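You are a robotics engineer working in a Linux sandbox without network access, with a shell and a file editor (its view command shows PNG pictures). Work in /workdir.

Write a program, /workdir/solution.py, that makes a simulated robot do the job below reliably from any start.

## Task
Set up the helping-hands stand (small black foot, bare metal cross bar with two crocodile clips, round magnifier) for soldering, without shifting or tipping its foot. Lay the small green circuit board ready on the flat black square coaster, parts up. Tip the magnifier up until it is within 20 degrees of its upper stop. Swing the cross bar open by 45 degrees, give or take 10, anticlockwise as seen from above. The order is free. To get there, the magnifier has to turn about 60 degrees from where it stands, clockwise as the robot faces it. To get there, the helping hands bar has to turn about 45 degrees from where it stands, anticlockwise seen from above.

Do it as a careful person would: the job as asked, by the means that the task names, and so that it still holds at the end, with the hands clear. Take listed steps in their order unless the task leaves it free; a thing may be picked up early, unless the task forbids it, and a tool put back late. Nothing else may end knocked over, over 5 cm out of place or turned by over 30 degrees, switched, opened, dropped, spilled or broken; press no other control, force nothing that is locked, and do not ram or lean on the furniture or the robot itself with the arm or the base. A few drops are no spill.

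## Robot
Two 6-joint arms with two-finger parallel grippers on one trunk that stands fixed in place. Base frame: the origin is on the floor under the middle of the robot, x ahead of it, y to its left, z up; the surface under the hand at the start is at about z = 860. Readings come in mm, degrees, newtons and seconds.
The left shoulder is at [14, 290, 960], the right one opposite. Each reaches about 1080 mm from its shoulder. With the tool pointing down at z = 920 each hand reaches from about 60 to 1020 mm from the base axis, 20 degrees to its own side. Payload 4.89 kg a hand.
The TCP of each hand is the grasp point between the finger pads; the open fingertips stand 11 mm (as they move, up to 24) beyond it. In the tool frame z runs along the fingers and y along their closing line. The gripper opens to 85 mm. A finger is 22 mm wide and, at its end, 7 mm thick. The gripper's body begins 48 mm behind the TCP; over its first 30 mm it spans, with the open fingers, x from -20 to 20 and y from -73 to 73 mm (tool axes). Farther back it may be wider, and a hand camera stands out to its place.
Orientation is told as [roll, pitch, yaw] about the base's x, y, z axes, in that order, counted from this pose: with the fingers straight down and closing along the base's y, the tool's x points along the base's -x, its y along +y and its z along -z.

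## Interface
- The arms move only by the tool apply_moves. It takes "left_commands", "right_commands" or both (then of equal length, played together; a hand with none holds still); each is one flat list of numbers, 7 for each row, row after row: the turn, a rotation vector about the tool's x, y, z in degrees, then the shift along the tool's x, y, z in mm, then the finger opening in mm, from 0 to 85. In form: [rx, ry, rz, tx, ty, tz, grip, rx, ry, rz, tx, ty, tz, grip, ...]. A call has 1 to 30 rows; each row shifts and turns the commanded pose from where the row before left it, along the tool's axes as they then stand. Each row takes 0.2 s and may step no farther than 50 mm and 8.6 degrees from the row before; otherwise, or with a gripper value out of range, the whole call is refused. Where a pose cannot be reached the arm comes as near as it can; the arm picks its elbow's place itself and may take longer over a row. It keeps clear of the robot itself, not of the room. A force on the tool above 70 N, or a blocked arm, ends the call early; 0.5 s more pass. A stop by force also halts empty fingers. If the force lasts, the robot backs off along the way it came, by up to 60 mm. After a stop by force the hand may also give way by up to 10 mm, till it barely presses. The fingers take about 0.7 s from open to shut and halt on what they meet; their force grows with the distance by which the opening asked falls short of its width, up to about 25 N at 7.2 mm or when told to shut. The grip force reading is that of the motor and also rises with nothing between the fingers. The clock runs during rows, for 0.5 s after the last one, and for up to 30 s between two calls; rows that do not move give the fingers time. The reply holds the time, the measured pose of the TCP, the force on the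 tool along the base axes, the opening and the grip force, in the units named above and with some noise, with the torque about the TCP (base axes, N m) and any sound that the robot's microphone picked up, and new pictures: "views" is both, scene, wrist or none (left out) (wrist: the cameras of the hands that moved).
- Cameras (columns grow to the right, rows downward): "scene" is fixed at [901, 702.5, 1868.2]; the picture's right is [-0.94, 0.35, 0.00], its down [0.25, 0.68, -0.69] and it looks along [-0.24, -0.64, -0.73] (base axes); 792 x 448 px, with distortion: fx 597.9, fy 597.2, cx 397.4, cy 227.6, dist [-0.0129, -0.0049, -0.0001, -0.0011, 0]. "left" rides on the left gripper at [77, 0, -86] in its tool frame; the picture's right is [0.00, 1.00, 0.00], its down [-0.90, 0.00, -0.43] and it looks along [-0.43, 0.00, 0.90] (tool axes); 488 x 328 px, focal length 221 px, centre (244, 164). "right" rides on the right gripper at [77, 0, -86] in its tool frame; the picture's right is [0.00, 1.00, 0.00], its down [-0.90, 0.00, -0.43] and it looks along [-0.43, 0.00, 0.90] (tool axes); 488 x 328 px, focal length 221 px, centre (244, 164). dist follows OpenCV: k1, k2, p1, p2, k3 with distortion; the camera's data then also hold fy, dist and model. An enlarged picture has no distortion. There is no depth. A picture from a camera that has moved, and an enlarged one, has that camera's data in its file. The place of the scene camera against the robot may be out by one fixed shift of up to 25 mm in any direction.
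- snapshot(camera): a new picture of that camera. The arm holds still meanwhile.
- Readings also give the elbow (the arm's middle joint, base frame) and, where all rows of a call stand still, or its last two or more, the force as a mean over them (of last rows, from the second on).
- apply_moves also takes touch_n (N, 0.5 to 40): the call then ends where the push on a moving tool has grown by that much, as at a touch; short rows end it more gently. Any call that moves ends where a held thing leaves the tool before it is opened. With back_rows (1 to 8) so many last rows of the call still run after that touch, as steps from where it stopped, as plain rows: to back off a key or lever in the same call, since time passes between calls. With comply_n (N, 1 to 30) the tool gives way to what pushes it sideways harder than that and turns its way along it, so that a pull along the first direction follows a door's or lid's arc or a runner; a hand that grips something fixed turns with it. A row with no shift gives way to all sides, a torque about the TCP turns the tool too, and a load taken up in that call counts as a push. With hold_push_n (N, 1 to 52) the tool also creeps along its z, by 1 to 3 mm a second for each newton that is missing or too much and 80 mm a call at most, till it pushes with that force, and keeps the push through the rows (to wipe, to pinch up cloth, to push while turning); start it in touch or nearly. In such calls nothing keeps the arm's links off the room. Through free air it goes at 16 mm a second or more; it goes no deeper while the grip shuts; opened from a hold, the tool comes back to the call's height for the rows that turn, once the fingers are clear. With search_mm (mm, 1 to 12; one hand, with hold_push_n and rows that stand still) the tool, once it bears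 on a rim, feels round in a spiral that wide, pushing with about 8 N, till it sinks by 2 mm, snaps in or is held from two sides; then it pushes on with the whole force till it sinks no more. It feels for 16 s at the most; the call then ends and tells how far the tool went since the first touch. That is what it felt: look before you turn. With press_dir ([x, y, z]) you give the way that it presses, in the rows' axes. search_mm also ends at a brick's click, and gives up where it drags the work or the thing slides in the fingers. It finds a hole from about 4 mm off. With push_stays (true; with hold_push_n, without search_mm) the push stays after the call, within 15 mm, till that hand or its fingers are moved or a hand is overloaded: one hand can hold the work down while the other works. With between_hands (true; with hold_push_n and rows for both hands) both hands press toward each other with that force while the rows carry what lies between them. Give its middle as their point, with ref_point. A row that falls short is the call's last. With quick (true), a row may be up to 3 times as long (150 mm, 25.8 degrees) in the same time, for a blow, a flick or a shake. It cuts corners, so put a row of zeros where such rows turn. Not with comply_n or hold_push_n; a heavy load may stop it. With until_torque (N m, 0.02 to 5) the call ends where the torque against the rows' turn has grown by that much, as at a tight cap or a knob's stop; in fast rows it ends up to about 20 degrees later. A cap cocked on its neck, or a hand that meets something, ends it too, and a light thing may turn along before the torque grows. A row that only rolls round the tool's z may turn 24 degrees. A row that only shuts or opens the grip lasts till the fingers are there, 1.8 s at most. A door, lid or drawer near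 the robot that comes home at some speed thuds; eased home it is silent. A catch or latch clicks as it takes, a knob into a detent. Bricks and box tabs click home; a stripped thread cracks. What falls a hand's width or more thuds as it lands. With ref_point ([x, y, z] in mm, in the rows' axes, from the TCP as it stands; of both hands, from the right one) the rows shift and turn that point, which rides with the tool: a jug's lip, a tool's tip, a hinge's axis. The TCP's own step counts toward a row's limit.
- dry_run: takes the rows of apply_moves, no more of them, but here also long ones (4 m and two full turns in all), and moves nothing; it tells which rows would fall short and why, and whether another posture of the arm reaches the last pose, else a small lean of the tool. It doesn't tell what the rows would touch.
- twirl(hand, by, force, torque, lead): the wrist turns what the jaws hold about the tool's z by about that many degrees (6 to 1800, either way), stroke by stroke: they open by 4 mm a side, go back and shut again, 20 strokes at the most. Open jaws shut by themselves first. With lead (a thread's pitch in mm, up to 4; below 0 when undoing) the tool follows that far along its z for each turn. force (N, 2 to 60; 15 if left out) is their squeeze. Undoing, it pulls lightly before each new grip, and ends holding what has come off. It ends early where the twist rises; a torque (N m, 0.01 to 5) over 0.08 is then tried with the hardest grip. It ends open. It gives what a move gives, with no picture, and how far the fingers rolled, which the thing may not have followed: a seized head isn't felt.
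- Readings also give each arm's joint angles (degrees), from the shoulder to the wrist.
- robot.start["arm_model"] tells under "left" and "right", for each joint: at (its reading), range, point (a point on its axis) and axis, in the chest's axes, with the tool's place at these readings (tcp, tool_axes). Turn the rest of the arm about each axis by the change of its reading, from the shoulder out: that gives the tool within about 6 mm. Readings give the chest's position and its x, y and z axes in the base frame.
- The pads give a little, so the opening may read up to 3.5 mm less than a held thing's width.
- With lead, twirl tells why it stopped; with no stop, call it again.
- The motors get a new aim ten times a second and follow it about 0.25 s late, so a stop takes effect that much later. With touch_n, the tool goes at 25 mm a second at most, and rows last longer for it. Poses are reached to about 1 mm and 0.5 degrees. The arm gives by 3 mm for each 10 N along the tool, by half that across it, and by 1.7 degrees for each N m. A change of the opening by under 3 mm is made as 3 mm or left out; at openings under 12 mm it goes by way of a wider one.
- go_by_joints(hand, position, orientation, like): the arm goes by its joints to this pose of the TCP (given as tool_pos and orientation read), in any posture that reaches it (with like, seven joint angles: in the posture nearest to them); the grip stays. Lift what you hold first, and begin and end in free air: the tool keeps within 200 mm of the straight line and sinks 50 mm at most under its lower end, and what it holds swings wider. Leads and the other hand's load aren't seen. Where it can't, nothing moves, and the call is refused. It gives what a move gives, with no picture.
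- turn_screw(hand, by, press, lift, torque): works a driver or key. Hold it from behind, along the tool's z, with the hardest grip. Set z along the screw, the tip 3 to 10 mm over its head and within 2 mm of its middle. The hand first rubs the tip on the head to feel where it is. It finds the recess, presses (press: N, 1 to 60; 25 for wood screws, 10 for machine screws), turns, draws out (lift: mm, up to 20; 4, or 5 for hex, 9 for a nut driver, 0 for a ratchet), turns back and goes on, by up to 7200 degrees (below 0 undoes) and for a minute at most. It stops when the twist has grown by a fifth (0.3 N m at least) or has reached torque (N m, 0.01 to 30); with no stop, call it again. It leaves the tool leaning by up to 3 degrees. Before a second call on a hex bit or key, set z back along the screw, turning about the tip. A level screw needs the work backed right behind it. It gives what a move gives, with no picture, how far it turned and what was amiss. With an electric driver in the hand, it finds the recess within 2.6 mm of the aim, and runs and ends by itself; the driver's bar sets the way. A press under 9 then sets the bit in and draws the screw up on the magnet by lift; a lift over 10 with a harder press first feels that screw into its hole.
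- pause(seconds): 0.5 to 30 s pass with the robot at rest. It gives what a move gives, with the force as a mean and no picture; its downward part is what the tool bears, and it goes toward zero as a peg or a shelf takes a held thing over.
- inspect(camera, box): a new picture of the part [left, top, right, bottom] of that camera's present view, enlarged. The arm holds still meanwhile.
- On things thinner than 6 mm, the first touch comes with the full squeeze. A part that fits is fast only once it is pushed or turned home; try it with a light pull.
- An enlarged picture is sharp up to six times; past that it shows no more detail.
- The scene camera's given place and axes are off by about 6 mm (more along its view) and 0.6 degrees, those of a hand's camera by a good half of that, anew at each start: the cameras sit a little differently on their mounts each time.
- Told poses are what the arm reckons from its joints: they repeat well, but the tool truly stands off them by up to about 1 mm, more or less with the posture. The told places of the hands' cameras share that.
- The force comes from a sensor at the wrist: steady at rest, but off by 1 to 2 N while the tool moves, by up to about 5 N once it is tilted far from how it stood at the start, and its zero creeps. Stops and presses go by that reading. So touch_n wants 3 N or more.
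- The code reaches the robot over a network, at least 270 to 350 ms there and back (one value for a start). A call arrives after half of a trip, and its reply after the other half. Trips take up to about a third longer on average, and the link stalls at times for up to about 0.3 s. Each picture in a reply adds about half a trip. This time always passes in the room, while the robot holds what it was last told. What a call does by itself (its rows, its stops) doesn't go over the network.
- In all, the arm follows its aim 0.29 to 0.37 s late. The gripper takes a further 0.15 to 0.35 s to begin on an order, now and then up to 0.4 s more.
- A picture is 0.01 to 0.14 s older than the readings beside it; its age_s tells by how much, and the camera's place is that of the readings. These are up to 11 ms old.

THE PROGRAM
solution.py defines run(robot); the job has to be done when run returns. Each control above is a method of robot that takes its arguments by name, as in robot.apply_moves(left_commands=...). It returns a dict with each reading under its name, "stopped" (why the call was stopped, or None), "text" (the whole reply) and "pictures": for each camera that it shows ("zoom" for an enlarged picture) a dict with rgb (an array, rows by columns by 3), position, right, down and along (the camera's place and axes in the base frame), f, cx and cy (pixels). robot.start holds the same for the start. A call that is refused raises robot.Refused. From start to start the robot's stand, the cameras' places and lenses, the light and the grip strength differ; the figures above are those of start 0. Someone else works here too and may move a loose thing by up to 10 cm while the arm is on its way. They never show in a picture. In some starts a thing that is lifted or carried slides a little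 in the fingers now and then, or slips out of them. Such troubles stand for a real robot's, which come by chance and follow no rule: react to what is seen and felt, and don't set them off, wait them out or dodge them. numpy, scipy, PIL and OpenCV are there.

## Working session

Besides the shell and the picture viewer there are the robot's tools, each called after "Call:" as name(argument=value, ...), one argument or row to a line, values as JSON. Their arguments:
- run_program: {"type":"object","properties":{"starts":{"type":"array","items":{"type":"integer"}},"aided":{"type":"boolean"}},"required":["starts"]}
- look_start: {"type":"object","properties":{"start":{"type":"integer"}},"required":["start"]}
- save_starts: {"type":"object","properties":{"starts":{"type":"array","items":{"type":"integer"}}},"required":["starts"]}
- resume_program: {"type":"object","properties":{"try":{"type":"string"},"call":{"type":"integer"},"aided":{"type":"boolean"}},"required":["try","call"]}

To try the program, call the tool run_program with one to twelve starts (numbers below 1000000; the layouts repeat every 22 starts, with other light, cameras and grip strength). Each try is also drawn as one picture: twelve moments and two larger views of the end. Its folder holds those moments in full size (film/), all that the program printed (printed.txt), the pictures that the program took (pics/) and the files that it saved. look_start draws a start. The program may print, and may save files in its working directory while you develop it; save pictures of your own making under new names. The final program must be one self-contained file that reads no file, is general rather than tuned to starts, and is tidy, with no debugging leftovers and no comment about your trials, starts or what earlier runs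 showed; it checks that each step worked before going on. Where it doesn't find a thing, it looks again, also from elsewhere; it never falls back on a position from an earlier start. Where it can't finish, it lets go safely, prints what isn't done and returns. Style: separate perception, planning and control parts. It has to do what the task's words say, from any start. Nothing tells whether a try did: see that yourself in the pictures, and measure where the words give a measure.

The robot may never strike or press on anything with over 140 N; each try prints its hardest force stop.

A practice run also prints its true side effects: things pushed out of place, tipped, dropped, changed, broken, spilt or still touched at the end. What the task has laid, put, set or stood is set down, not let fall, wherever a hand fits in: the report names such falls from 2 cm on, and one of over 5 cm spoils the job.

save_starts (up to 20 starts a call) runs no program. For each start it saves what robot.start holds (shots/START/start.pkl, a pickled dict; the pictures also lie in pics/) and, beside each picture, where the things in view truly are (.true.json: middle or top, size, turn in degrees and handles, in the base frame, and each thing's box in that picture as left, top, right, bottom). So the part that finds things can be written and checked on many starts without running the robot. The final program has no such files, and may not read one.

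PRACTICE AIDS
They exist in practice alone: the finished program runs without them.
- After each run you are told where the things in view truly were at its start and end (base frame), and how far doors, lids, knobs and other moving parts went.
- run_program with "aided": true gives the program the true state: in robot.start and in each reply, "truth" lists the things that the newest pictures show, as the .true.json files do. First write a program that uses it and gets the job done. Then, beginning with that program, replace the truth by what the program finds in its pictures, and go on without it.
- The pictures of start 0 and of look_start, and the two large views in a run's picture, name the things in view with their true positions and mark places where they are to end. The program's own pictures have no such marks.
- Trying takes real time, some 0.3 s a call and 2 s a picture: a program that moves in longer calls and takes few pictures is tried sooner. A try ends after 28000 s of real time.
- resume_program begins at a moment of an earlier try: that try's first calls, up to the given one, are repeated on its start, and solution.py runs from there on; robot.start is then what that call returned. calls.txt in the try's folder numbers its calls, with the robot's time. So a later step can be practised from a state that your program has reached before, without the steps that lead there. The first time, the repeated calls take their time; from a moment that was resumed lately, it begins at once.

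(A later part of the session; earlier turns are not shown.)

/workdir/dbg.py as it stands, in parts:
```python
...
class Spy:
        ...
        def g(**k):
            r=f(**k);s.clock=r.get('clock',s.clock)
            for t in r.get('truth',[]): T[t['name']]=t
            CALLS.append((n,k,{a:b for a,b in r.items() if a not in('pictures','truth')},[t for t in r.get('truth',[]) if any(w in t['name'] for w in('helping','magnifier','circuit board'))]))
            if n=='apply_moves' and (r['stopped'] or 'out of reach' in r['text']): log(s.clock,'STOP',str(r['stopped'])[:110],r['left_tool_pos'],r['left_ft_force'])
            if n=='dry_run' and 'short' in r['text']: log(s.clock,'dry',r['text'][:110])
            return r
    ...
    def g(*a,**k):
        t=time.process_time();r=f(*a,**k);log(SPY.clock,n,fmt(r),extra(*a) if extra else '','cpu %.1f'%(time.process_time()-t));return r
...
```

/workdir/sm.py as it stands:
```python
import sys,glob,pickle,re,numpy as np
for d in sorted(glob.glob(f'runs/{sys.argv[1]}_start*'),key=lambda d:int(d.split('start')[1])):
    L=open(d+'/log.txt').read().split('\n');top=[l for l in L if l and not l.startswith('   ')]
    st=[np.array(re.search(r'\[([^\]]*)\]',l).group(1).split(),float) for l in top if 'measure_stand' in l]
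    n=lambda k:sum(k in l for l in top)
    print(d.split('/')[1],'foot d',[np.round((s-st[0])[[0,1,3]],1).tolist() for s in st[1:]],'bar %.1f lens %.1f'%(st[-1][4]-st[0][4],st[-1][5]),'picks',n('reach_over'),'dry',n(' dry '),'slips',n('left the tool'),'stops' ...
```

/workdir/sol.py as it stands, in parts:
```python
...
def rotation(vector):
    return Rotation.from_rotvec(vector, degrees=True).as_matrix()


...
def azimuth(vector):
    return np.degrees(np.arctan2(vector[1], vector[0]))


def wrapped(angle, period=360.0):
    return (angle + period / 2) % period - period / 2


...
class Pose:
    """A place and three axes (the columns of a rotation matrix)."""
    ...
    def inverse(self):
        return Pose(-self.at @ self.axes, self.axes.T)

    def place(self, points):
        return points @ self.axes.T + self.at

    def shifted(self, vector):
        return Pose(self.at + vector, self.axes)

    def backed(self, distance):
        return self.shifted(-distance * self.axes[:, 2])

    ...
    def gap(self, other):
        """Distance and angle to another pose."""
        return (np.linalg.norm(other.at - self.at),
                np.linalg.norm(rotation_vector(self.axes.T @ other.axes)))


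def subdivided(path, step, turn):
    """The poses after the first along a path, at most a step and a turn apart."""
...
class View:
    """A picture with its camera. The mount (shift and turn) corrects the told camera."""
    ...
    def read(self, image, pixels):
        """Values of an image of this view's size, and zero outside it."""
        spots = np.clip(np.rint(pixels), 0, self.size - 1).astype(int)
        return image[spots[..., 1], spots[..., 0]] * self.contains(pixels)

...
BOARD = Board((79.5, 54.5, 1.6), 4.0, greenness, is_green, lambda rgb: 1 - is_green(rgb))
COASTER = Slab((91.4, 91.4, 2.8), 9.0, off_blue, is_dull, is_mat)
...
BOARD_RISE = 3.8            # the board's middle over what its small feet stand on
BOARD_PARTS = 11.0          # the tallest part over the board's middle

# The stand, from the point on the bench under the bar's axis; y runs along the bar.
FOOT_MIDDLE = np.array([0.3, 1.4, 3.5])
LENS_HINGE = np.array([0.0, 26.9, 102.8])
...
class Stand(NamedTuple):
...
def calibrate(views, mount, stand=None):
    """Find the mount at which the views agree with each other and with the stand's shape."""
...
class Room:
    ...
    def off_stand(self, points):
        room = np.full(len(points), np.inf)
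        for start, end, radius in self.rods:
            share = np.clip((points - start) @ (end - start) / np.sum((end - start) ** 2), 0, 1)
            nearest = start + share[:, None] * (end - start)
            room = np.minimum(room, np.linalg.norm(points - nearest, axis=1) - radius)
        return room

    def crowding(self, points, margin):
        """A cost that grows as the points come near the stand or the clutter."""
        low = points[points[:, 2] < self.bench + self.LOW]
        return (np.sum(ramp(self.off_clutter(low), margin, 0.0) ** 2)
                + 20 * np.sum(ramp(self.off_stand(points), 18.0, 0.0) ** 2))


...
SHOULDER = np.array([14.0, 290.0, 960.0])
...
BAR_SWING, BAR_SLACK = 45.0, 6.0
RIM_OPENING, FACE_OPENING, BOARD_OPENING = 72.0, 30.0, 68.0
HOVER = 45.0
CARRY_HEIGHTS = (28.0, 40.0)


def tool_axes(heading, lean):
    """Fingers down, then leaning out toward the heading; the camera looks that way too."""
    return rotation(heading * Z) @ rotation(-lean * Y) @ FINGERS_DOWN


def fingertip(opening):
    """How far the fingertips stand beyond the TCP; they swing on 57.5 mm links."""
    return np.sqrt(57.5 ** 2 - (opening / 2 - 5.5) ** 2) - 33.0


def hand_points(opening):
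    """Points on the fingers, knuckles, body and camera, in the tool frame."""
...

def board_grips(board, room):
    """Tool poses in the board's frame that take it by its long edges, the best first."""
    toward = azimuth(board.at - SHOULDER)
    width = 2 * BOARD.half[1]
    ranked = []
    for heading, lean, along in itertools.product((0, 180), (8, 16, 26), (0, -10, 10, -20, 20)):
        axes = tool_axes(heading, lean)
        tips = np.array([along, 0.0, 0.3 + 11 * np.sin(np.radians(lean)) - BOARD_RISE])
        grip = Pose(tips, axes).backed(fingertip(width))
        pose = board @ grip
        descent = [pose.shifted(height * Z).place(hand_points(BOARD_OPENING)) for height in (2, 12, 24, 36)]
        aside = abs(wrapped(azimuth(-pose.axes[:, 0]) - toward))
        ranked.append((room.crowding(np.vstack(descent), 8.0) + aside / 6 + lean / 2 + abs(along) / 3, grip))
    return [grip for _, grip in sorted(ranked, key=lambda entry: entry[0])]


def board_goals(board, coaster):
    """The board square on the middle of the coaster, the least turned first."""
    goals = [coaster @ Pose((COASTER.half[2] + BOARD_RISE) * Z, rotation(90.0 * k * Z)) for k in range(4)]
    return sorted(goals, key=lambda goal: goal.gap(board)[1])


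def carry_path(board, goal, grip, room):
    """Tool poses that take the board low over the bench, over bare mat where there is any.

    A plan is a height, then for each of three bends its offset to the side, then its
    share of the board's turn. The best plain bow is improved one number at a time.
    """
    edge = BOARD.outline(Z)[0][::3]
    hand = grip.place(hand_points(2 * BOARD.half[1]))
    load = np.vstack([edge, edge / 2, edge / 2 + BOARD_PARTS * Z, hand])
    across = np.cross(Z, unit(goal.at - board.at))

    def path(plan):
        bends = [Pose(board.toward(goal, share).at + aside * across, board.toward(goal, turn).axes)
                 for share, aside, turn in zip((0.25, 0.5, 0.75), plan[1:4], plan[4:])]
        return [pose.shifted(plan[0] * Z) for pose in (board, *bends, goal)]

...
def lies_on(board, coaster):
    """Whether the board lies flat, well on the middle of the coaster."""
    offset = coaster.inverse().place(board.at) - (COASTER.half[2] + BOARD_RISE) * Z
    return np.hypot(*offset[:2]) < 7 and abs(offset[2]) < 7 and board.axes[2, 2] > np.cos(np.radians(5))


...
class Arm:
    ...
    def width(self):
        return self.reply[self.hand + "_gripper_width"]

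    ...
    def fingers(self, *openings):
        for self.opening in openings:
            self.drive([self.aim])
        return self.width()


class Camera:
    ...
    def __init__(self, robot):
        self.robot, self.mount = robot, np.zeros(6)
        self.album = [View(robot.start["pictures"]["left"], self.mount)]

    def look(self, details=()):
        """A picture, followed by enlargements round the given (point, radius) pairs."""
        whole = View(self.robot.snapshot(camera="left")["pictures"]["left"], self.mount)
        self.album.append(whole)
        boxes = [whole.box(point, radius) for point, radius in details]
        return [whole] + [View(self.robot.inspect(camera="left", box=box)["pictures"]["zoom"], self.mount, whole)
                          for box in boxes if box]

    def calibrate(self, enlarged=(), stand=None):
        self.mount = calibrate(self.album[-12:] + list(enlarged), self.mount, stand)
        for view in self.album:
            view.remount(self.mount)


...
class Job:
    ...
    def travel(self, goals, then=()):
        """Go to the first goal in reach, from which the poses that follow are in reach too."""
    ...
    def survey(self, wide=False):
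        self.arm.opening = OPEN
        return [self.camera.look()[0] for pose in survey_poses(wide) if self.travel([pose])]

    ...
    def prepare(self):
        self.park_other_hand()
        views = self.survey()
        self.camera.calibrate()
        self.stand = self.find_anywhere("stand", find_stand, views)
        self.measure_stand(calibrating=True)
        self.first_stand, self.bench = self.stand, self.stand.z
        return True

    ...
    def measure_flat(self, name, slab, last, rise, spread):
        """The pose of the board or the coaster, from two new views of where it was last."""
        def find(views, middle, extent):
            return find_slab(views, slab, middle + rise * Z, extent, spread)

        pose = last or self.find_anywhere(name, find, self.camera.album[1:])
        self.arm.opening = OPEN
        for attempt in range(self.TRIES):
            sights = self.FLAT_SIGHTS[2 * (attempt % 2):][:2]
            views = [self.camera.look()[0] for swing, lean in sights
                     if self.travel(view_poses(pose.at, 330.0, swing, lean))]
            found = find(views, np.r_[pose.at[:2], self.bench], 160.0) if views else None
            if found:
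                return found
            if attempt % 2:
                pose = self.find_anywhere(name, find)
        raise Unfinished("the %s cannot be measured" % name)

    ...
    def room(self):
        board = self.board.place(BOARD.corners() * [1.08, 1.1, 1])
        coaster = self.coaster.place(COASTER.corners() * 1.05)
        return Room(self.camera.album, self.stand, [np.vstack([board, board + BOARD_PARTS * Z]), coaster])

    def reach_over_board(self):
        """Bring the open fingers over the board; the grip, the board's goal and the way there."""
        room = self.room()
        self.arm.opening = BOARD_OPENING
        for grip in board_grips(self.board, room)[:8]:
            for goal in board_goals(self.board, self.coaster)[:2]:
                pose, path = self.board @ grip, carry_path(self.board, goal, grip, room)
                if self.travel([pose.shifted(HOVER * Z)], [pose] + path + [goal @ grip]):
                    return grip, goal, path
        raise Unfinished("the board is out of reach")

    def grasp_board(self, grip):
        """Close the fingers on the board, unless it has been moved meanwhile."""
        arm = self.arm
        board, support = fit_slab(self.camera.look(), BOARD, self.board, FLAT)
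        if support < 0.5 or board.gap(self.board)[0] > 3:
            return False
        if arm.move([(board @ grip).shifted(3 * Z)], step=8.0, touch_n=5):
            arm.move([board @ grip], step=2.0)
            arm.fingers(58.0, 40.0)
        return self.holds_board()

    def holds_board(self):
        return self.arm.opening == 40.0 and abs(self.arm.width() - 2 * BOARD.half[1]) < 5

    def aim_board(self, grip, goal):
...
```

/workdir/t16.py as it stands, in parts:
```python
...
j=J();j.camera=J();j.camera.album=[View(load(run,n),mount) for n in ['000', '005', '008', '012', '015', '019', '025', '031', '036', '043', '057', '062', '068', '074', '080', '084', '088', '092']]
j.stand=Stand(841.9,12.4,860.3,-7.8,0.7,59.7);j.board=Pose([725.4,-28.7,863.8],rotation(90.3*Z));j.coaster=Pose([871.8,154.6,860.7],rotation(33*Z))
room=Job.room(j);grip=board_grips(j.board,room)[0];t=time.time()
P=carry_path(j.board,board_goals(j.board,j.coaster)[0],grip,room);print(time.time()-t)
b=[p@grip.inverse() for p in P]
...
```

Call:
run_program(
  starts=[17,18,19,20,21,22,23,24],
  aided=true,
)

```text
start 17: the program ran to its end; ended at 210 s after 148 calls; force stops 0; side effects: none; picture: runs/020_start17/film.png
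truly, at the start (base frame, mm): green circuit board middle [725.0, -80.0, 867.0], turned -90.0 degrees; circuit board coaster middle [872.0, 103.0, 861.0], turned -57.0 degrees; magnifier middle [850.0, 18.0, 992.0], turned to -0.0 degrees (shut -40.0, open 70.0); helping hands bar middle [842.0, -31.0, 942.0], turned to 0.0 degrees (shut -90.0, open 90.0); emergency stop button middle [656.0, 223.0, 925.0], slid to 0.0 (shut 0.0, open 5.0); laptop lid middle [678.0, -323.0, 985.0], turned to 101.8 degrees (shut 0.0, open 135.0); rig wire middle [563.0, 148.0, 879.0]; rig wire middle [568.0, 147.0, 879.0]; gear motor middle [519.0, 216.0, 872.0], turned 97.0 degrees; encoder wire middle [529.0, 167.0, 871.0]; encoder wire middle [527.0, 173.0, 868.0]; rig wire middle [579.0, 126.0, 877.0]; fuse holder middle [580.0, 268.0, 876.0], turned -20.0 degrees; wired five-way connector middle [552.0, 177.0, 864.0], turned -96.0 degrees; rig wire middle [594.0, 167.0, 868.0]; emergency stop switch middle [656.0, 223.0, 887.0], turned -96.0 degrees
truly, at the end (base frame, mm): green circuit board middle [872.0, 103.0, 870.0], turned -57.0 degrees; circuit board coaster middle [872.0, 103.0, 861.0], turned -57.0 degrees; magnifier middle [833.0, -26.0, 1004.0], turned to 61.9 degrees (shut -40.0, open 70.0); helping hands bar middle [837.0, -34.0, 942.0], turned to 44.4 degrees (shut -90.0, open 90.0); emergency stop button middle [656.0, 223.0, 925.0], slid to 0.0 (shut 0.0, open 5.0); fume extractor switch middle [795.0, 249.0, 949.0], turned to -12.0 degrees (shut -12.0, open 12.0); emergency stop switch middle [656.0, 223.0, 887.0], turned -96.0 degrees; fume extractor middle [748.0, 294.0, 930.0], turned -51.0 degrees; rig wire middle [645.0, 150.0, 879.0]; rig wire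 middle [731.0, 116.0, 901.0]; motor rig switch middle [633.0, 175.0, 873.0], turned to -12.0 degrees (shut -12.0, open 12.0); rig wire middle [568.0, 147.0, 879.0]; rig wire middle [563.0, 148.0, 879.0]; rig wire middle [579.0, 126.0, 877.0]; rocker switch middle [633.0, 175.0, 866.0], turned -50.0 degrees; rig wire middle [617.0, 183.0, 867.0]
truly, parts that move: magnifier turns from -40 (shut) to 70 (open) degrees: -0 at the start, -0 to 62.1 on the way, 61.9 at the end; helping hands bar turns from -90 (shut) to 90 (open) degrees: 0 at the start, -0.1 to 44.4 on the way, 44.4 at the end; emergency stop button slides from 0 (shut) to 5 (open) mm: 0 at the start, 0 to 0 on the way, 0 at the end; laptop lid turns from 0 (shut) to 135 (open) degrees: 101.8 at the start, 101.8 to 101.8 on the way, 101.8 at the end; motor rig switch turns from -12 (shut) to 12 (open) degrees: -12 at the start, -12 to -12 on the way, -12 at the end; fume extractor switch turns from -12 (shut) to 12 (open) degrees: -12 at the start, -12 to -12 on the way, -12 at the end; temperature dial turns from 0 (shut) to 300 (open) degrees: 60 at the start, 60 to 60 on the way, 60 at the end; soldering station switch turns from -12 (shut) to 12 (open) degrees: -12 at the start, -12 to -12 on the way, -12 at the end
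Done.

start 18: the program ran to its end; ended at 212 s after 148 calls; force stops 0; side effects: none; picture: runs/020_start18/film.png
truly, at the start (base frame, mm): green circuit board middle [675.0, -130.0, 867.0], turned -90.0 degrees; circuit board coaster middle [822.0, 53.0, 861.0], turned -57.0 degrees; magnifier middle [800.0, -32.0, 992.0], turned to -0.0 degrees (shut -40.0, open 70.0); helping hands bar middle [792.0, -81.0, 942.0], turned to 0.0 degrees (shut -90.0, open 90.0); laptop lid middle [628.0, -373.0, 985.0], turned to 101.8 degrees (shut 0.0, open 135.0); emergency stop button middle [606.0, 173.0, 925.0], slid to 0.0 (shut 0.0, open 5.0); rig wire middle [513.0, 98.0, 879.0]; rig wire middle [518.0, 97.0, 879.0]; current knob middle [872.0, -304.0, 1232.0], turned to 120.0 degrees (shut 0.0, open 300.0); encoder wire middle [479.0, 117.0, 871.0]; rig wire middle [529.0, 76.0, 877.0]; encoder wire middle [477.0, 123.0, 868.0]; voltage knob middle [872.0, -256.0, 1232.0], turned to 30.0 degrees (shut 0.0, open 300.0); gear motor middle [469.0, 166.0, 872.0], turned 97.0 degrees; rig wire middle [538.0, -52.0, 916.0]; wired five-way connector middle [502.0, 127.0, 864.0], turned -96.0 degrees
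truly, at the end (base frame, mm): green circuit board middle [821.0, 54.0, 870.0], turned -57.0 degrees; circuit board coaster middle [822.0, 53.0, 861.0], turned -57.0 degrees; magnifier middle [782.0, -76.0, 1004.0], turned to 62.2 degrees (shut -40.0, open 70.0); helping hands bar middle [786.0, -83.0, 942.0], turned to 44.2 degrees (shut -90.0, open 90.0); emergency stop button middle [606.0, 173.0, 925.0], slid to 0.0 (shut 0.0, open 5.0); fume extractor switch middle [745.0, 199.0, 949.0], turned to -12.0 degrees (shut -12.0, open 12.0); fume extractor middle [698.0, 244.0, 930.0], turned -51.0 degrees; extractor fan middle [710.0, 253.0, 921.0], turned to 0.0 degrees (shut 0.0, open 360.0); emergency stop switch middle [606.0, 173.0, 887.0], turned -96.0 degrees; temperature dial middle [919.0, 140.0, 1223.0], turned to 60.0 degrees (shut 0.0, open 300.0); rig wire middle [681.0, 66.0, 901.0]; rig wire middle [595.0, 100.0, 879.0]; encoder wire middle [687.0, 80.0, 887.0]; motor rig switch middle [583.0, 125.0, 873.0], turned to -12.0 degrees (shut -12.0, open 12.0); connector lever middle [587.0, 200.0, 869.0], turned to -0.0 degrees (shut 0.0, open 85.0); soldering station switch middle [921.0, 128.0, 1276.0], turned to -12.0 degrees (shut -12.0, open 12.0)
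truly, parts that move: magnifier turns from -40 (shut) to 70 (open) degrees: -0 at the start, -0 to 62.3 on the way, 62.2 at the end; helping hands bar turns from -90 (shut) to 90 (open) degrees: 0 at the start, -0.7 to 44.2 on the way, 44.2 at the end; laptop lid turns from 0 (shut) to 135 (open) degrees: 101.8 at the start, 101.8 to 101.8 on the way, 101.8 at the end; emergency stop button slides from 0 (shut) to 5 (open) mm: 0 at the start, 0 to 0 on the way, 0 at the end; current knob turns from 0 (shut) to 300 (open) degrees: 120 at the start, 120 to 120 on the way, 120 at the end; voltage knob turns from 0 (shut) to 300 (open) degrees: 30 at the start, 30 to 30 on the way, 30 at the end; fume extractor switch turns from -12 (shut) to 12 (open) degrees: -12 at the start, -12 to -12 on the way, -12 at the end; extractor fan turns from 0 (shut) to 360 (open) degrees: 0 at the start, 0 to 0 on the way, 0 at the end
Done.

start 19: the program ran to its end; ended at 214 s after 148 calls; force stops 0; side effects: none; picture: runs/020_start19/film.png
truly, at the start (base frame, mm): green circuit board middle [725.0, -30.0, 867.0], turned -90.0 degrees; circuit board coaster middle [871.0, 153.0, 861.0], turned -57.0 degrees; magnifier middle [850.0, 68.0, 992.0], turned to -0.0 degrees (shut -40.0, open 70.0); helping hands bar middle [842.0, 19.0, 942.0], turned to 0.0 degrees (shut -90.0, open 90.0); laptop lid middle [678.0, -273.0, 985.0], turned to 101.8 degrees (shut 0.0, open 135.0); shift key middle [544.0, -154.0, 871.0], slid to -0.0 (shut 0.0, open 1.0); fn key middle [524.0, -165.0, 871.0], slid to -0.0 (shut 0.0, open 1.0); ctrl key middle [525.0, -144.0, 871.0], slid to -0.0 (shut 0.0, open 1.0); caps key middle [564.0, -149.0, 871.0], slid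 to -0.0 (shut 0.0, open 1.0); z key middle [544.0, -185.0, 871.0], slid to -0.0 (shut 0.0, open 1.0); a key middle [563.0, -175.0, 871.0], slid to -0.0 (shut 0.0, open 1.0); menu key middle [524.0, -185.0, 871.0], slid to -0.0 (shut 0.0, open 1.0); tab key middle [583.0, -147.0, 871.0], slid to -0.0 (shut 0.0, open 1.0); s key middle [563.0, -195.0, 871.0], slid to -0.0 (shut 0.0, open 1.0); q key middle [583.0, -171.0, 871.0], slid to -0.0 (shut 0.0, open 1.0); x key middle [544.0, -204.0, 871.0], slid to -0.0 (shut 0.0, open 1.0)
truly, at the end (base frame, mm): green circuit board middle [871.0, 153.0, 870.0], turned -57.0 degrees; circuit board coaster middle [871.0, 153.0, 861.0], turned -57.0 degrees; magnifier middle [833.0, 23.0, 1004.0], turned to 63.0 degrees (shut -40.0, open 70.0); helping hands bar middle [837.0, 16.0, 942.0], turned to 43.8 degrees (shut -90.0, open 90.0); emergency stop button middle [656.0, 273.0, 925.0], slid to 0.0 (shut 0.0, open 5.0); rig wire middle [731.0, 166.0, 901.0]; rig wire middle [588.0, 48.0, 916.0]; rig wire middle [647.0, 53.0, 909.0]; rig wire middle [645.0, 200.0, 879.0]; rig wire middle [652.0, 49.0, 908.0]; rig wire middle [585.0, 56.0, 905.0]; rig wire middle [579.0, 176.0, 877.0]; rig wire middle [646.0, 40.0, 905.0]; rig wire middle [568.0, 197.0, 879.0]; fume extractor switch middle [795.0, 299.0, 949.0], turned to -12.0 degrees (shut -12.0, open 12.0); rig wire middle [563.0, 198.0, 879.0]
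truly, parts that move: magnifier turns from -40 (shut) to 70 (open) degrees: -0 at the start, -0 to 63.1 on the way, 63 at the end; helping hands bar turns from -90 (shut) to 90 (open) degrees: 0 at the start, -0.5 to 43.8 on the way, 43.8 at the end; laptop lid turns from 0 (shut) to 135 (open) degrees: 101.8 at the start, 101.8 to 101.8 on the way, 101.8 at the end; shift key slides from 0 (shut) to 1 (open) mm: -0 at the start, -0 to -0 on the way, -0 at the end; fn key slides from 0 (shut) to 1 (open) mm: -0 at the start, -0 to -0 on the way, -0 at the end; ctrl key slides from 0 (shut) to 1 (open) mm: -0 at the start, -0 to -0 on the way, -0 at the end; caps key slides from 0 (shut) to 1 (open) mm: -0 at the start, -0 to -0 on the way, -0 at the end; z key slides from 0 (shut) to 1 (open) mm: -0 at the start, -0 to -0 on the way, -0 at the end
Done.

start 20: the program ran to its end; ended at 208 s after 148 calls; force stops 0; side effects: none; picture: runs/020_start20/film.png
truly, at the start (base frame, mm): green circuit board middle [675.0, -130.0, 867.0], turned -90.0 degrees; circuit board coaster middle [822.0, 53.0, 861.0], turned -57.0 degrees; magnifier middle [800.0, -32.0, 992.0], turned to -0.0 degrees (shut -40.0, open 70.0); helping hands bar middle [792.0, -81.0, 942.0], turned to 0.0 degrees (shut -90.0, open 90.0); laptop lid middle [628.0, -373.0, 985.0], turned to 101.8 degrees (shut 0.0, open 135.0); emergency stop button middle [606.0, 173.0, 925.0], slid to 0.0 (shut 0.0, open 5.0); shift key middle [494.0, -254.0, 871.0], slid to -0.0 (shut 0.0, open 1.0); caps key middle [514.0, -249.0, 871.0], slid to -0.0 (shut 0.0, open 1.0); a key middle [513.0, -276.0, 871.0], slid to -0.0 (shut 0.0, open 1.0); ctrl key middle [475.0, -244.0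, 871.0], slid to -0.0 (shut 0.0, open 1.0); fn key middle [474.0, -266.0, 871.0], slid to -0.0 (shut 0.0, open 1.0); z key middle [494.0, -285.0, 871.0], slid to -0.0 (shut 0.0, open 1.0); tab key middle [533.0, -247.0, 871.0], slid to -0.0 (shut 0.0, open 1.0); q key middle [533.0, -271.0, 871.0], slid to -0.0 (shut 0.0, open 1.0); menu key middle [474.0, -285.0, 871.0], slid to -0.0 (shut 0.0, open 1.0); s key middle [513.0, -295.0, 871.0], slid to -0.0 (shut 0.0, open 1.0)
truly, at the end (base frame, mm): green circuit board middle [821.0, 54.0, 870.0], turned -57.0 degrees; circuit board coaster middle [821.0, 53.0, 861.0], turned -57.0 degrees; magnifier middle [781.0, -77.0, 1004.0], turned to 62.5 degrees (shut -40.0, open 70.0); helping hands bar middle [785.0, -83.0, 942.0], turned to 44.8 degrees (shut -90.0, open 90.0); emergency stop button middle [606.0, 173.0, 925.0], slid to 0.0 (shut 0.0, open 5.0); fume extractor switch middle [745.0, 199.0, 949.0], turned to -12.0 degrees (shut -12.0, open 12.0); fume extractor middle [698.0, 244.0, 930.0], turned -51.0 degrees; emergency stop switch middle [606.0, 173.0, 887.0], turned -96.0 degrees; temperature dial middle [919.0, 140.0, 1223.0], turned to 60.0 degrees (shut 0.0, open 300.0); rig wire middle [681.0, 66.0, 901.0]; rig wire middle [595.0, 100.0, 879.0]; encoder wire middle [687.0, 80.0, 887.0]; motor rig switch middle [583.0, 125.0, 873.0], turned to -12.0 degrees (shut -12.0, open 12.0); soldering station switch middle [921.0, 128.0, 1276.0], turned to -12.0 degrees (shut -12.0, open 12.0); rocker switch middle [583.0, 125.0, 866.0], turned -50.0 degrees; wired three-way connector middle [573.0, 169.0, 864.0], turned -18.0 degrees
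truly, parts that move: magnifier turns from -40 (shut) to 70 (open) degrees: -0 at the start, -0.1 to 63 on the way, 62.5 at the end; helping hands bar turns from -90 (shut) to 90 (open) degrees: 0 at the start, 0 to 44.8 on the way, 44.8 at the end; laptop lid turns from 0 (shut) to 135 (open) degrees: 101.8 at the start, 101.8 to 101.8 on the way, 101.8 at the end; emergency stop button slides from 0 (shut) to 5 (open) mm: 0 at the start, 0 to 0 on the way, 0 at the end; shift key slides from 0 (shut) to 1 (open) mm: -0 at the start, -0 to -0 on the way, -0 at the end; caps key slides from 0 (shut) to 1 (open) mm: -0 at the start, -0 to -0 on the way, -0 at the end; a key slides from 0 (shut) to 1 (open) mm: -0 at the start, -0 to -0 on the way, -0 at the end; ctrl key slides from 0 (shut) to 1 (open) mm: -0 at the start, -0 to -0 on the way, -0 at the end
Done.

start 21: the program ran to its end; ended at 213 s after 148 calls; force stops 0; side effects: none; picture: runs/020_start21/film.png
truly, at the start (base frame, mm): green circuit board middle [725.0, -30.0, 867.0], turned -90.0 degrees; circuit board coaster middle [872.0, 153.0, 861.0], turned -57.0 degrees; magnifier middle [850.0, 68.0, 992.0], turned to -0.0 degrees (shut -40.0, open 70.0); helping hands bar middle [842.0, 19.0, 942.0], turned to 0.0 degrees (shut -90.0, open 90.0); emergency stop button middle [656.0, 273.0, 925.0], slid to 0.0 (shut 0.0, open 5.0); laptop lid middle [678.0, -273.0, 985.0], turned to 101.8 degrees (shut 0.0, open 135.0); rig wire middle [563.0, 198.0, 879.0]; rig wire middle [568.0, 197.0, 879.0]; rig wire middle [579.0, 176.0, 877.0]; rig wire middle [645.0, 200.0, 879.0]; emergency stop switch middle [656.0, 273.0, 887.0], turned -96.0 degrees; motor rig switch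 middle [633.0, 225.0, 873.0], turned to -12.0 degrees (shut -12.0, open 12.0); rig wire middle [594.0, 217.0, 868.0]; encoder wire middle [529.0, 217.0, 871.0]; rig wire middle [617.0, 233.0, 867.0]; encoder wire middle [527.0, 223.0, 868.0]
truly, at the end (base frame, mm): green circuit board middle [871.0, 153.0, 870.0], turned -57.0 degrees; circuit board coaster middle [872.0, 153.0, 861.0], turned -57.0 degrees; magnifier middle [832.0, 24.0, 1005.0], turned to 61.3 degrees (shut -40.0, open 70.0); helping hands bar middle [837.0, 16.0, 942.0], turned to 44.1 degrees (shut -90.0, open 90.0); emergency stop button middle [656.0, 273.0, 925.0], slid to 0.0 (shut 0.0, open 5.0); rig wire middle [731.0, 166.0, 901.0]; rig wire middle [588.0, 48.0, 916.0]; rig wire middle [647.0, 53.0, 909.0]; rig wire middle [645.0, 200.0, 879.0]; rig wire middle [652.0, 49.0, 908.0]; rig wire middle [585.0, 56.0, 905.0]; rig wire middle [579.0, 176.0, 877.0]; rig wire middle [568.0, 197.0, 879.0]; rig wire middle [646.0, 39.0, 905.0]; rig wire middle [563.0, 198.0, 879.0]; fume extractor switch middle [795.0, 299.0, 949.0], turned to -12.0 degrees (shut -12.0, open 12.0)
truly, parts that move: magnifier turns from -40 (shut) to 70 (open) degrees: -0 at the start, -0.6 to 61.4 on the way, 61.3 at the end; helping hands bar turns from -90 (shut) to 90 (open) degrees: 0 at the start, 0 to 44.1 on the way, 44.1 at the end; emergency stop button slides from 0 (shut) to 5 (open) mm: 0 at the start, 0 to 0 on the way, 0 at the end; laptop lid turns from 0 (shut) to 135 (open) degrees: 101.8 at the start, 101.8 to 101.8 on the way, 101.8 at the end; motor rig switch turns from -12 (shut) to 12 (open) degrees: -12 at the start, -12 to -12 on the way, -12 at the end; fume extractor switch turns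 from -12 (shut) to 12 (open) degrees: -12 at the start, -12 to -12 on the way, -12 at the end; temperature dial turns from 0 (shut) to 300 (open) degrees: 60 at the start, 60 to 60 on the way, 60 at the end; crocodile clip jaw turns from 0 (shut) to 25 (open) degrees: -0 at the start, -0 to -0 on the way, -0 at the end
Done.

start 22: the program ran to its end; ended at 210 s after 148 calls; force stops 0; side effects: none; picture: runs/020_start22/film.png
truly, at the start (base frame, mm): green circuit board middle [725.0, -130.0, 867.0], turned -90.0 degrees; circuit board coaster middle [872.0, 53.0, 861.0], turned -57.0 degrees; magnifier middle [850.0, -32.0, 992.0], turned to -0.0 degrees (shut -40.0, open 70.0); helping hands bar middle [842.0, -81.0, 942.0], turned to 0.0 degrees (shut -90.0, open 90.0); emergency stop button middle [656.0, 173.0, 925.0], slid to 0.0 (shut 0.0, open 5.0); emergency stop switch middle [656.0, 173.0, 887.0], turned -96.0 degrees; fuse holder middle [580.0, 218.0, 876.0], turned -20.0 degrees; rig wire middle [563.0, 98.0, 879.0]; rig wire middle [568.0, 97.0, 879.0]; gear motor middle [519.0, 166.0, 872.0], turned 97.0 degrees; motor rig switch middle [633.0, 125.0, 873.0], turned to -12.0 degrees (shut -12.0, open 12.0); fume extractor middle [748.0, 244.0, 930.0], turned -51.0 degrees; rig wire middle [617.0, 133.0, 867.0]; wired three-way connector middle [623.0, 169.0, 864.0], turned -18.0 degrees; rig wire middle [594.0, 117.0, 868.0]; rig wire middle [645.0, 100.0, 879.0]
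truly, at the end (base frame, mm): green circuit board middle [872.0, 53.0, 870.0], turned -57.0 degrees; circuit board coaster middle [872.0, 53.0, 861.0], turned -57.0 degrees; magnifier middle [832.0, -76.0, 1004.0], turned to 61.9 degrees (shut -40.0, open 70.0); helping hands bar middle [836.0, -83.0, 942.0], turned to 44.1 degrees (shut -90.0, open 90.0); emergency stop button middle [656.0, 173.0, 925.0], slid to 0.0 (shut 0.0, open 5.0); fume extractor switch middle [795.0, 199.0, 949.0], turned to -12.0 degrees (shut -12.0, open 12.0); fume extractor middle [748.0, 244.0, 930.0], turned -51.0 degrees; emergency stop switch middle [656.0, 173.0, 887.0], turned -96.0 degrees; fuse holder middle [580.0, 218.0, 876.0], turned -20.0 degrees; motor rig switch middle [633.0, 125.0, 873.0], turned to -12.0 degrees (shut -12.0, open 12.0); rig wire middle [645.0, 100.0, 879.0]; wired three-way connector middle [623.0, 169.0, 864.0], turned -18.0 degrees; standing screwdriver middle [612.0, 335.0, 929.0], turned -65.0 degrees; rig wire middle [617.0, 133.0, 867.0]; wired inline connector middle [627.0, 204.0, 864.0], turned -114.0 degrees; rocker switch middle [633.0, 125.0, 866.0], turned -50.0 degrees
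truly, parts that move: magnifier turns from -40 (shut) to 70 (open) degrees: -0 at the start, -0.2 to 62.1 on the way, 61.9 at the end; helping hands bar turns from -90 (shut) to 90 (open) degrees: 0 at the start, -0.1 to 44.1 on the way, 44.1 at the end; emergency stop button slides from 0 (shut) to 5 (open) mm: 0 at the start, 0 to 0 on the way, 0 at the end; motor rig switch turns from -12 (shut) to 12 (open) degrees: -12 at the start, -12 to -12 on the way, -12 at the end; fume extractor switch turns from -12 (shut) to 12 (open) degrees: -12 at the start, -12 to -12 on the way, -12 at the end; crocodile clip jaw turns from 0 (shut) to 25 (open) degrees: -0 at the start, -0 to -0 on the way, -0 at the end; crocodile clip jaw turns from 0 (shut) to 25 (open) degrees: -0 at the start, -0 to -0 on the way, -0 at the end; crocodile clip turns from -50 (shut) to 50 (open) degrees: -0 at the start, -0.1 to -0 on the way, -0.1 at the end
Done.

start 23: the program ran to its end; ended at 204 s after 148 calls; force stops 0; side effects: none; picture: runs/020_start23/film.png
truly, at the start (base frame, mm): green circuit board middle [725.0, -80.0, 867.0], turned -90.0 degrees; circuit board coaster middle [871.0, 103.0, 861.0], turned -57.0 degrees; magnifier middle [850.0, 18.0, 992.0], turned to -0.0 degrees (shut -40.0, open 70.0); helping hands bar middle [842.0, -31.0, 942.0], turned to 0.0 degrees (shut -90.0, open 90.0); emergency stop button middle [656.0, 223.0, 925.0], slid to 0.0 (shut 0.0, open 5.0); gear motor middle [519.0, 216.0, 872.0], turned 97.0 degrees; motor shaft middle [483.0, 225.0, 872.0], turned to 0.0 degrees (shut 0.0, open 360.0); fuse holder middle [580.0, 268.0, 876.0], turned -20.0 degrees; rig wire middle [563.0, 148.0, 879.0];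 encoder wire middle [529.0, 167.0, 871.0]; rig wire middle [568.0, 147.0, 879.0]; connector lever middle [556.0, 189.0, 869.0], turned to -0.0 degrees (shut 0.0, open 85.0); encoder wire middle [527.0, 173.0, 868.0]; ctrl key middle [525.0, -194.0, 871.0], slid to -0.0 (shut 0.0, open 1.0); connector lever middle [556.0, 183.0, 869.0], turned to -0.0 degrees (shut 0.0, open 85.0); connector lever middle [555.0, 177.0, 869.0], turned to -0.0 degrees (shut 0.0, open 85.0)
truly, at the end (base frame, mm): green circuit board middle [872.0, 104.0, 870.0], turned -57.0 degrees; circuit board coaster middle [871.0, 103.0, 861.0], turned -57.0 degrees; magnifier middle [833.0, -26.0, 1004.0], turned to 62.0 degrees (shut -40.0, open 70.0); helping hands bar middle [837.0, -34.0, 942.0], turned to 43.0 degrees (shut -90.0, open 90.0); emergency stop button middle [656.0, 223.0, 925.0], slid to 0.0 (shut 0.0, open 5.0); fume extractor switch middle [795.0, 249.0, 949.0], turned to -12.0 degrees (shut -12.0, open 12.0); emergency stop switch middle [656.0, 223.0, 887.0], turned -96.0 degrees; rig wire middle [645.0, 150.0, 879.0]; fume extractor middle [748.0, 294.0, 930.0], turned -51.0 degrees; rig wire middle [731.0, 116.0, 901.0]; motor rig switch middle [633.0, 175.0, 873.0], turned to -12.0 degrees (shut -12.0, open 12.0); rig wire middle [568.0, 147.0, 879.0]; rig wire middle [563.0, 148.0, 879.0]; rig wire middle [579.0, 126.0, 877.0]; rocker switch middle [633.0, 176.0, 866.0], turned -50.0 degrees; rig wire middle [617.0, 184.0, 867.0]
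truly, parts that move: magnifier turns from -40 (shut) to 70 (open) degrees: -0 at the start, -0 to 62.4 on the way, 62 at the end; helping hands bar turns from -90 (shut) to 90 (open) degrees: 0 at the start, -0.1 to 43 on the way, 43 at the end; emergency stop button slides from 0 (shut) to 5 (open) mm: 0 at the start, 0 to 0 on the way, 0 at the end; motor shaft turns from 0 (shut) to 360 (open) degrees: 0 at the start, 0 to 0 on the way, -0 at the end; connector lever turns from 0 (shut) to 85 (open) degrees: -0 at the start, -0 to -0 on the way, -0 at the end; ctrl key slides from 0 (shut) to 1 (open) mm: -0 at the start, -0 to -0 on the way, -0 at the end; connector lever turns from 0 (shut) to 85 (open) degrees: -0 at the start, -0 to -0 on the way, -0 at the end; connector lever turns from 0 (shut) to 85 (open) degrees: -0 at the start, -0 to -0 on the way, -0 at the end
Done.

start 24: the program ran to its end; ended at 206 s after 148 calls; force stops 0; side effects: none; picture: runs/020_start24/film.png
truly, at the start (base frame, mm): green circuit board middle [675.0, -130.0, 867.0], turned -90.0 degrees; circuit board coaster middle [822.0, 53.0, 861.0], turned -57.0 degrees; magnifier middle [800.0, -32.0, 992.0], turned to -0.0 degrees (shut -40.0, open 70.0); helping hands bar middle [792.0, -81.0, 942.0], turned to 0.0 degrees (shut -90.0, open 90.0); emergency stop button middle [606.0, 173.0, 925.0], slid to 0.0 (shut 0.0, open 5.0); standing screwdriver middle [562.0, 335.0, 929.0], turned -65.0 degrees; laptop lid middle [628.0, -373.0, 985.0], turned to 101.8 degrees (shut 0.0, open 135.0); fume extractor middle [698.0, 244.0, 930.0], turned -51.0 degrees; extractor fan middle [710.0, 253.0, 921.0], turned to 0.0 degrees (shut 0.0, open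 360.0); fuse holder middle [530.0, 218.0, 876.0], turned -20.0 degrees; emergency stop switch middle [606.0, 173.0, 887.0], turned -96.0 degrees; connector lever middle [567.0, 208.0, 869.0], turned to -0.0 degrees (shut 0.0, open 85.0); connector lever middle [587.0, 200.0, 869.0], turned to -0.0 degrees (shut 0.0, open 85.0); short screwdriver middle [618.0, 276.0, 867.0], turned -56.0 degrees; rig wire middle [553.0, 210.0, 864.0]; wired inline connector middle [577.0, 204.0, 864.0], turned -114.0 degrees
truly, at the end (base frame, mm): green circuit board middle [822.0, 52.0, 870.0], turned -58.0 degrees; circuit board coaster middle [822.0, 53.0, 861.0], turned -57.0 degrees; magnifier middle [782.0, -77.0, 1004.0], turned to 61.9 degrees (shut -40.0, open 70.0); helping hands bar middle [787.0, -84.0, 942.0], turned to 44.1 degrees (shut -90.0, open 90.0); emergency stop button middle [606.0, 173.0, 925.0], slid to 0.0 (shut 0.0, open 5.0); fume extractor switch middle [745.0, 199.0, 949.0], turned to -12.0 degrees (shut -12.0, open 12.0); fume extractor middle [698.0, 244.0, 930.0], turned -51.0 degrees; extractor fan middle [710.0, 253.0, 921.0], turned to 0.0 degrees (shut 0.0, open 360.0); emergency stop switch middle [606.0, 173.0, 887.0], turned -96.0 degrees; temperature dial middle [919.0, 140.0, 1223.0], turned to 60.0 degrees (shut 0.0, open 300.0); rig wire middle [681.0, 66.0, 901.0]; rig wire middle [595.0, 100.0, 879.0]; encoder wire middle [687.0, 80.0, 887.0]; connector lever middle [587.0, 200.0, 869.0], turned to -0.0 degrees (shut 0.0, open 85.0); motor rig switch middle [583.0, 125.0, 873.0], turned to -12.0 degrees (shut -12.0, open 12.0); connector lever middle [579.0, 170.0, 869.0], turned to -0.0 degrees (shut 0.0, open 85.0)
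truly, parts that move: magnifier turns from -40 (shut) to 70 (open) degrees: -0 at the start, -0.1 to 61.9 on the way, 61.9 at the end; helping hands bar turns from -90 (shut) to 90 (open) degrees: 0 at the start, -0.1 to 44.1 on the way, 44.1 at the end; emergency stop button slides from 0 (shut) to 5 (open) mm: 0 at the start, 0 to 0 on the way, 0 at the end; laptop lid turns from 0 (shut) to 135 (open) degrees: 101.8 at the start, 101.8 to 101.8 on the way, 101.8 at the end; extractor fan turns from 0 (shut) to 360 (open) degrees: 0 at the start, 0 to 0 on the way, 0 at the end; connector lever turns from 0 (shut) to 85 (open) degrees: -0 at the start, -0 to -0 on the way, -0 at the end; connector lever turns from 0 (shut) to 85 (open) degrees: -0 at the start, -0 to -0 on the way, -0 at the end; connector lever turns from 0 (shut) to 85 (open) degrees: -0 at the start, -0 to -0 on the way, -0 at the end
Done.
```

```bash
cd /workdir && python3 sm.py 020
```

```text
020_start17 foot d [[0.4, -0.5, -1.2], [0.3, -0.6, -1.3]] bar 44.9 lens 61.9 picks 1 dry 0 slips 0 stops 1 false 0 | Done.
020_start18 foot d [[0.1, -0.1, 0.2], [-0.2, 0.3, 0.1]] bar 44.4 lens 62.8 picks 1 dry 0 slips 0 stops 1 false 0 | Done.
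020_start19 foot d [[-0.3, -0.4, 0.1], [0.0, -0.6, 0.4]] bar 44.1 lens 62.6 picks 1 dry 0 slips 0 stops 1 false 0 | Done.
020_start20 foot d [[-0.1, -0.3, -0.2], [-1.1, 0.0, 0.2]] bar 44.7 lens 62.5 picks 1 dry 0 slips 0 stops 1 false 0 | Done.
020_start21 foot d [[-0.1, -0.4, -0.3], [0.5, -0.5, 0.0]] bar 44.3 lens 60.8 picks 1 dry 0 slips 0 stops 1 false 0 | Done.
020_start22 foot d [[-0.3, -0.2, -0.6], [-0.5, 0.1, -0.4]] bar 44.5 lens 62.2 picks 1 dry 0 slips 0 stops 1 false 0 | Done.
020_start23 foot d [[-0.4, 0.4, 0.1], [0.5, -0.3, 1.6]] bar 43.0 lens 61.7 picks 1 dry 0 slips 0 stops 1 false 0 | Done.
020_start24 foot d [[-0.2, -0.2, -0.3], [-0.1, -0.4, -0.3]] bar 44.6 lens 61.7 picks 1 dry 0 slips 0 stops 1 false 0 | Done.
```

```bash
cd /workdir && cp sol.py sol_v1.py && python3 - <<'E'
s=open('sol.py').read()
a=s.index("def board_grips(");b=s.index("def carry_path(")
s=s[:a]+'''def board_plans(board, coaster, room):
    """Grips on the board's long edges, in its frame, each with a goal square on the coaster.

    First come those that leave the hand most room at both ends and turn it least.
    """
    def awkwardness(pose):
        descent = [pose.shifted(height * Z).place(hand_points(BOARD_OPENING))
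                   for height in (2, 12, 24, 36)]
        aside = wrapped(azimuth(-pose.axes[:, 0]) - azimuth(pose.at - SHOULDER))
        return room.crowding(np.vstack(descent), 8.0) + abs(aside) / 6

    goals = [coaster @ Pose(BOARD_ON_COASTER, rotation(90.0 * k * Z)) for k in range(4)]
    ranked = []
    for heading, lean, along in itertools.product((0, 180), (8, 16, 26), (0, -10, 10, -20, 20)):
        tips = np.array([along, 0.0, 0.3 + 11 * np.sin(np.radians(lean)) - BOARD_RISE])
        grip = Pose(tips, tool_axes(heading, lean)).backed(fingertip(BOARD_WIDTH))
        cost = awkwardness(board @ grip) + lean / 2 + abs(along) / 3
        ranked += [(cost + awkwardness(goal @ grip) + goal.gap(board)[1] / 6, grip, goal)
                   for goal in goals]
    return [entry[1:] for entry in sorted(ranked, key=lambda entry: entry[0])]


'''+s[b:]
s=s.replace("hand_points(2 * BOARD.half[1])","hand_points(BOARD_WIDTH)")
s=s.replace('''BOARD_PARTS = 11.0          # the tallest part over the board's middle
''','''BOARD_PARTS = 11.0          # the tallest part over the board's middle
BOARD_WIDTH = 2 * BOARD.half[1]
BOARD_ON_COASTER = (COASTER.half[2] + BOARD_RISE) * Z
''')
s=s.replace('''    offset = coaster.inverse().place(board.at) - (COASTER.half[2] + BOARD_RISE) * Z
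    return np.hypot(*offset[:2]) < 7 and abs(offset[2]) < 7 and board.axes[2, 2] > np.cos(np.radians(5))
''','''    offset = coaster.inverse().place(board.at) - BOARD_ON_COASTER
    level = board.axes[2, 2] > np.cos(np.radians(5))
    return level and np.hypot(*offset[:2]) < 7 and abs(offset[2]) < 7
''')
s=s.replace('''RIM_OPENING, FACE_OPENING, BOARD_OPENING = 72.0, 30.0, 68.0
HOVER = 45.0
CARRY_HEIGHTS = (28.0, 40.0)
''','''RIM_OPENING, FACE_OPENING, BOARD_OPENING, BOARD_SQUEEZE = 72.0, 30.0, 68.0, 40.0
HOVER = 45.0
CARRY_HEIGHTS = (28.0, 40.0, 70.0, 185.0)
''')
s=s.replace('''        for grip in board_grips(self.board, room)[:8]:
            for goal in board_goals(self.board, self.coaster)[:2]:
                pose, path = self.board @ grip, carry_path(self.board, goal, grip, room)
                if self.travel([pose.shifted(HOVER * Z)], [pose] + path + [goal @ grip]):
                    return grip, goal, path
''','''        for grip, goal in board_plans(self.board, self.coaster, room)[:20]:
            pose, path = self.board @ grip, carry_path(self.board, goal, grip, room)
            if self.travel([pose.shifted(HOVER * Z)], [pose] + path + [goal @ grip]):
                return grip, goal, path
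''')
s=s.replace('''            arm.fingers(58.0, 40.0)
        return self.holds_board()

    def holds_board(self):
        return self.arm.opening == 40.0 and abs(self.arm.width() - 2 * BOARD.half[1]) < 5
''','''            return abs(arm.fingers(BOARD_WIDTH + 3.5, BOARD_SQUEEZE) - BOARD_WIDTH) < 4
        return False

    def holds_board(self):
        return self.arm.opening == BOARD_SQUEEZE and self.arm.width() > BOARD_SQUEEZE + 3
''')
s=s.replace('''        self.robot, self.mount = robot, np.zeros(6)
        self.album = [View(robot.start["pictures"]["left"], self.mount)]
''','''        self.robot, self.mount, self.album = robot, np.zeros(6), []
''')
s=s.replace('''        views = self.survey()
        self.camera.calibrate()''','''        views = self.camera.look() + self.survey()
        self.camera.calibrate()''')
s=s.replace("self.camera.album[1:])","self.camera.album)")
open('sol.py','w').write(s)
t=open('t16.py').read()
t=t.replace("grip=board_grips(j.board,room)[0]","plans=board_plans(j.board,j.coaster,room);grip,goal=plans[0];print([(g.at.round().tolist(),round(azimuth(h.axes[:,0]))) for g,h in plans[:6]])").replace("board_goals(j.board,j.coaster)[0]","goal")
t=t[:t.index("out=[]")]+'''
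for at in((770,70),(800,40),(780,120)):
    j.stand=Stand(*at,860.3,-7.8,0.7,59.7);room=Job.room(j);grip,goal=board_plans(j.board,j.coaster,room)[0]
    P=carry_path(j.board,goal,grip,room);print('\\nstand at',at,grip.at,[np.r_[(p@grip.inverse()).at,azimuth((p@grip.inverse()).axes[:,0])].round().tolist() for p in P])
    print(' '.join('%.0f'%room.off_stand(p.place(hand_points(54.5))).min() for p in subdivided(P,25,30)))
'''
open('t17.py','w').write(t)
E
python3 t17.py; awk 'length>100{print FILENAME": "FNR": "length}' sol.py | wc -l
```

```text
[([13.0, -0.0, 18.0], 123), ([23.0, -0.0, 18.0], 123), ([16.0, -0.0, 19.0], 123), ([3.0, -0.0, 18.0], 123), ([26.0, -0.0, 19.0], 123), ([9.0, -0.0, 20.0], 123)]
1.2469964027404785
[725.4 -28.7 891.8] 90.3
[746.4  29.6 892.3] 73.95
[751.7 100.4 892.9] 73.95
[802.4 135.  893.4] 69.86250000000001
[871.8 154.6 893.9] 122.99999999999999
36 29 17 18 17 23 18 27 43 57 52 54 
stand at (770, 70) [17.2  0.  18.1] [[725.0, -29.0, 934.0, 90.0], [840.0, -45.0, 934.0, 54.0], [920.0, -34.0, 935.0, 12.0], [920.0, 41.0, 935.0, 19.0], [872.0, 155.0, 936.0, 33.0]]
29 35 23 22 30 42 54 71 92 91 82 70 58 47 34 24 22 23 24 23

stand at (800, 40) [-7.2 -0.  18.1] [[725.0, -29.0, 934.0, 90.0], [706.0, 62.0, 934.0, 119.0], [731.0, 117.0, 935.0, 123.0], [773.0, 158.0, 935.0, 115.0], [872.0, 155.0, 936.0, 123.0]]
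26 19 14 20 26 20 21 27 32 31 25 31 32 40

stand at (780, 120) [12.8 -0.  18.1] [[725.0, -29.0, 892.0, 90.0], [784.0, -0.0, 892.0, 12.0], [874.0, 3.0, 893.0, 12.0], [846.0, 100.0, 893.0, 33.0], [872.0, 155.0, 894.0, 33.0]]
14 31 12 20 37 57 78 65 53 41 29 24 33 47 62
8
```

```bash
cd /workdir && awk 'length>100{print FNR": "$0}' sol.py; sed -n '/^class Job/,/def reach_over_board/p' sol.py | sed -n '1,30p'
```

```text
256: LENS_ON_HINGE = Pose(LENS_ARM, np.c_[LENS_OUTWARD, np.cross(LENS_NORMAL, LENS_OUTWARD), LENS_NORMAL])
480:     headings, lenses = np.arange(-180.0, 180.0, 3.0), np.arange(LENS_STOPS[0], LENS_STOPS[1] + 1, 3.0)
489:         streaks = cv2.GaussianBlur(streaks, (0, 0), width) - cv2.GaussianBlur(streaks, (0, 0), 4 * width)
642:     arc = [stand._replace(lens=lens).rim() @ grip for lens in np.linspace(stand.lens, LENS_AIM, count + 1)]
805:         return [whole] + [View(self.robot.inspect(camera="left", box=box)["pictures"]["zoom"], self.mount, whole)
875:                 if self.travel(view_poses(guess.base().place(np.array([0, 15, 85.0])), 240.0, swing, lean)):
877:             whole, close = ([view for view in views if view.enlarged == kind] for kind in (False, True))
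969:         return Room(self.camera.album, self.stand, [np.vstack([board, board + BOARD_PARTS * Z]), coaster])
class Job:
    TRIES = 4
    STAND_SIGHTS = ((-60, 30), (-24, 14), (15, 22), (15, 42))
    FLAT_SIGHTS = ((0, 12), (-40, 8), (25, 22), (-20, 30))

    def __init__(self, robot):
        self.robot, self.arm, self.camera = robot, Arm(robot, "left"), Camera(robot)
        self.bench = BENCH[2]
        self.stand = self.first_stand = self.board = self.coaster = None

    # Getting about and looking.

    def park_other_hand(self):
        other = Arm(self.robot, "right")
        rest = np.array([380.0, -380.0, max(other.aim.at[2], self.bench + 400)])
        other.move([Pose(rest, other.aim.axes)])

    def travel(self, goals, then=()):
        """Go to the first goal in reach, from which the poses that follow are in reach too."""
        for goal in goals:
            for route in routes(self.arm.pose(), goal, self.bench):
                if self.arm.reaches(route + list(then)):
                    if not self.arm.move(route):
                        raise Unfinished("the arm was stopped on its way")
                    return True
        return False

    def survey(self, wide=False):
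        self.arm.opening = OPEN
        return [self.camera.look()[0] for pose in survey_poses(wide) if self.travel([pose])]
```

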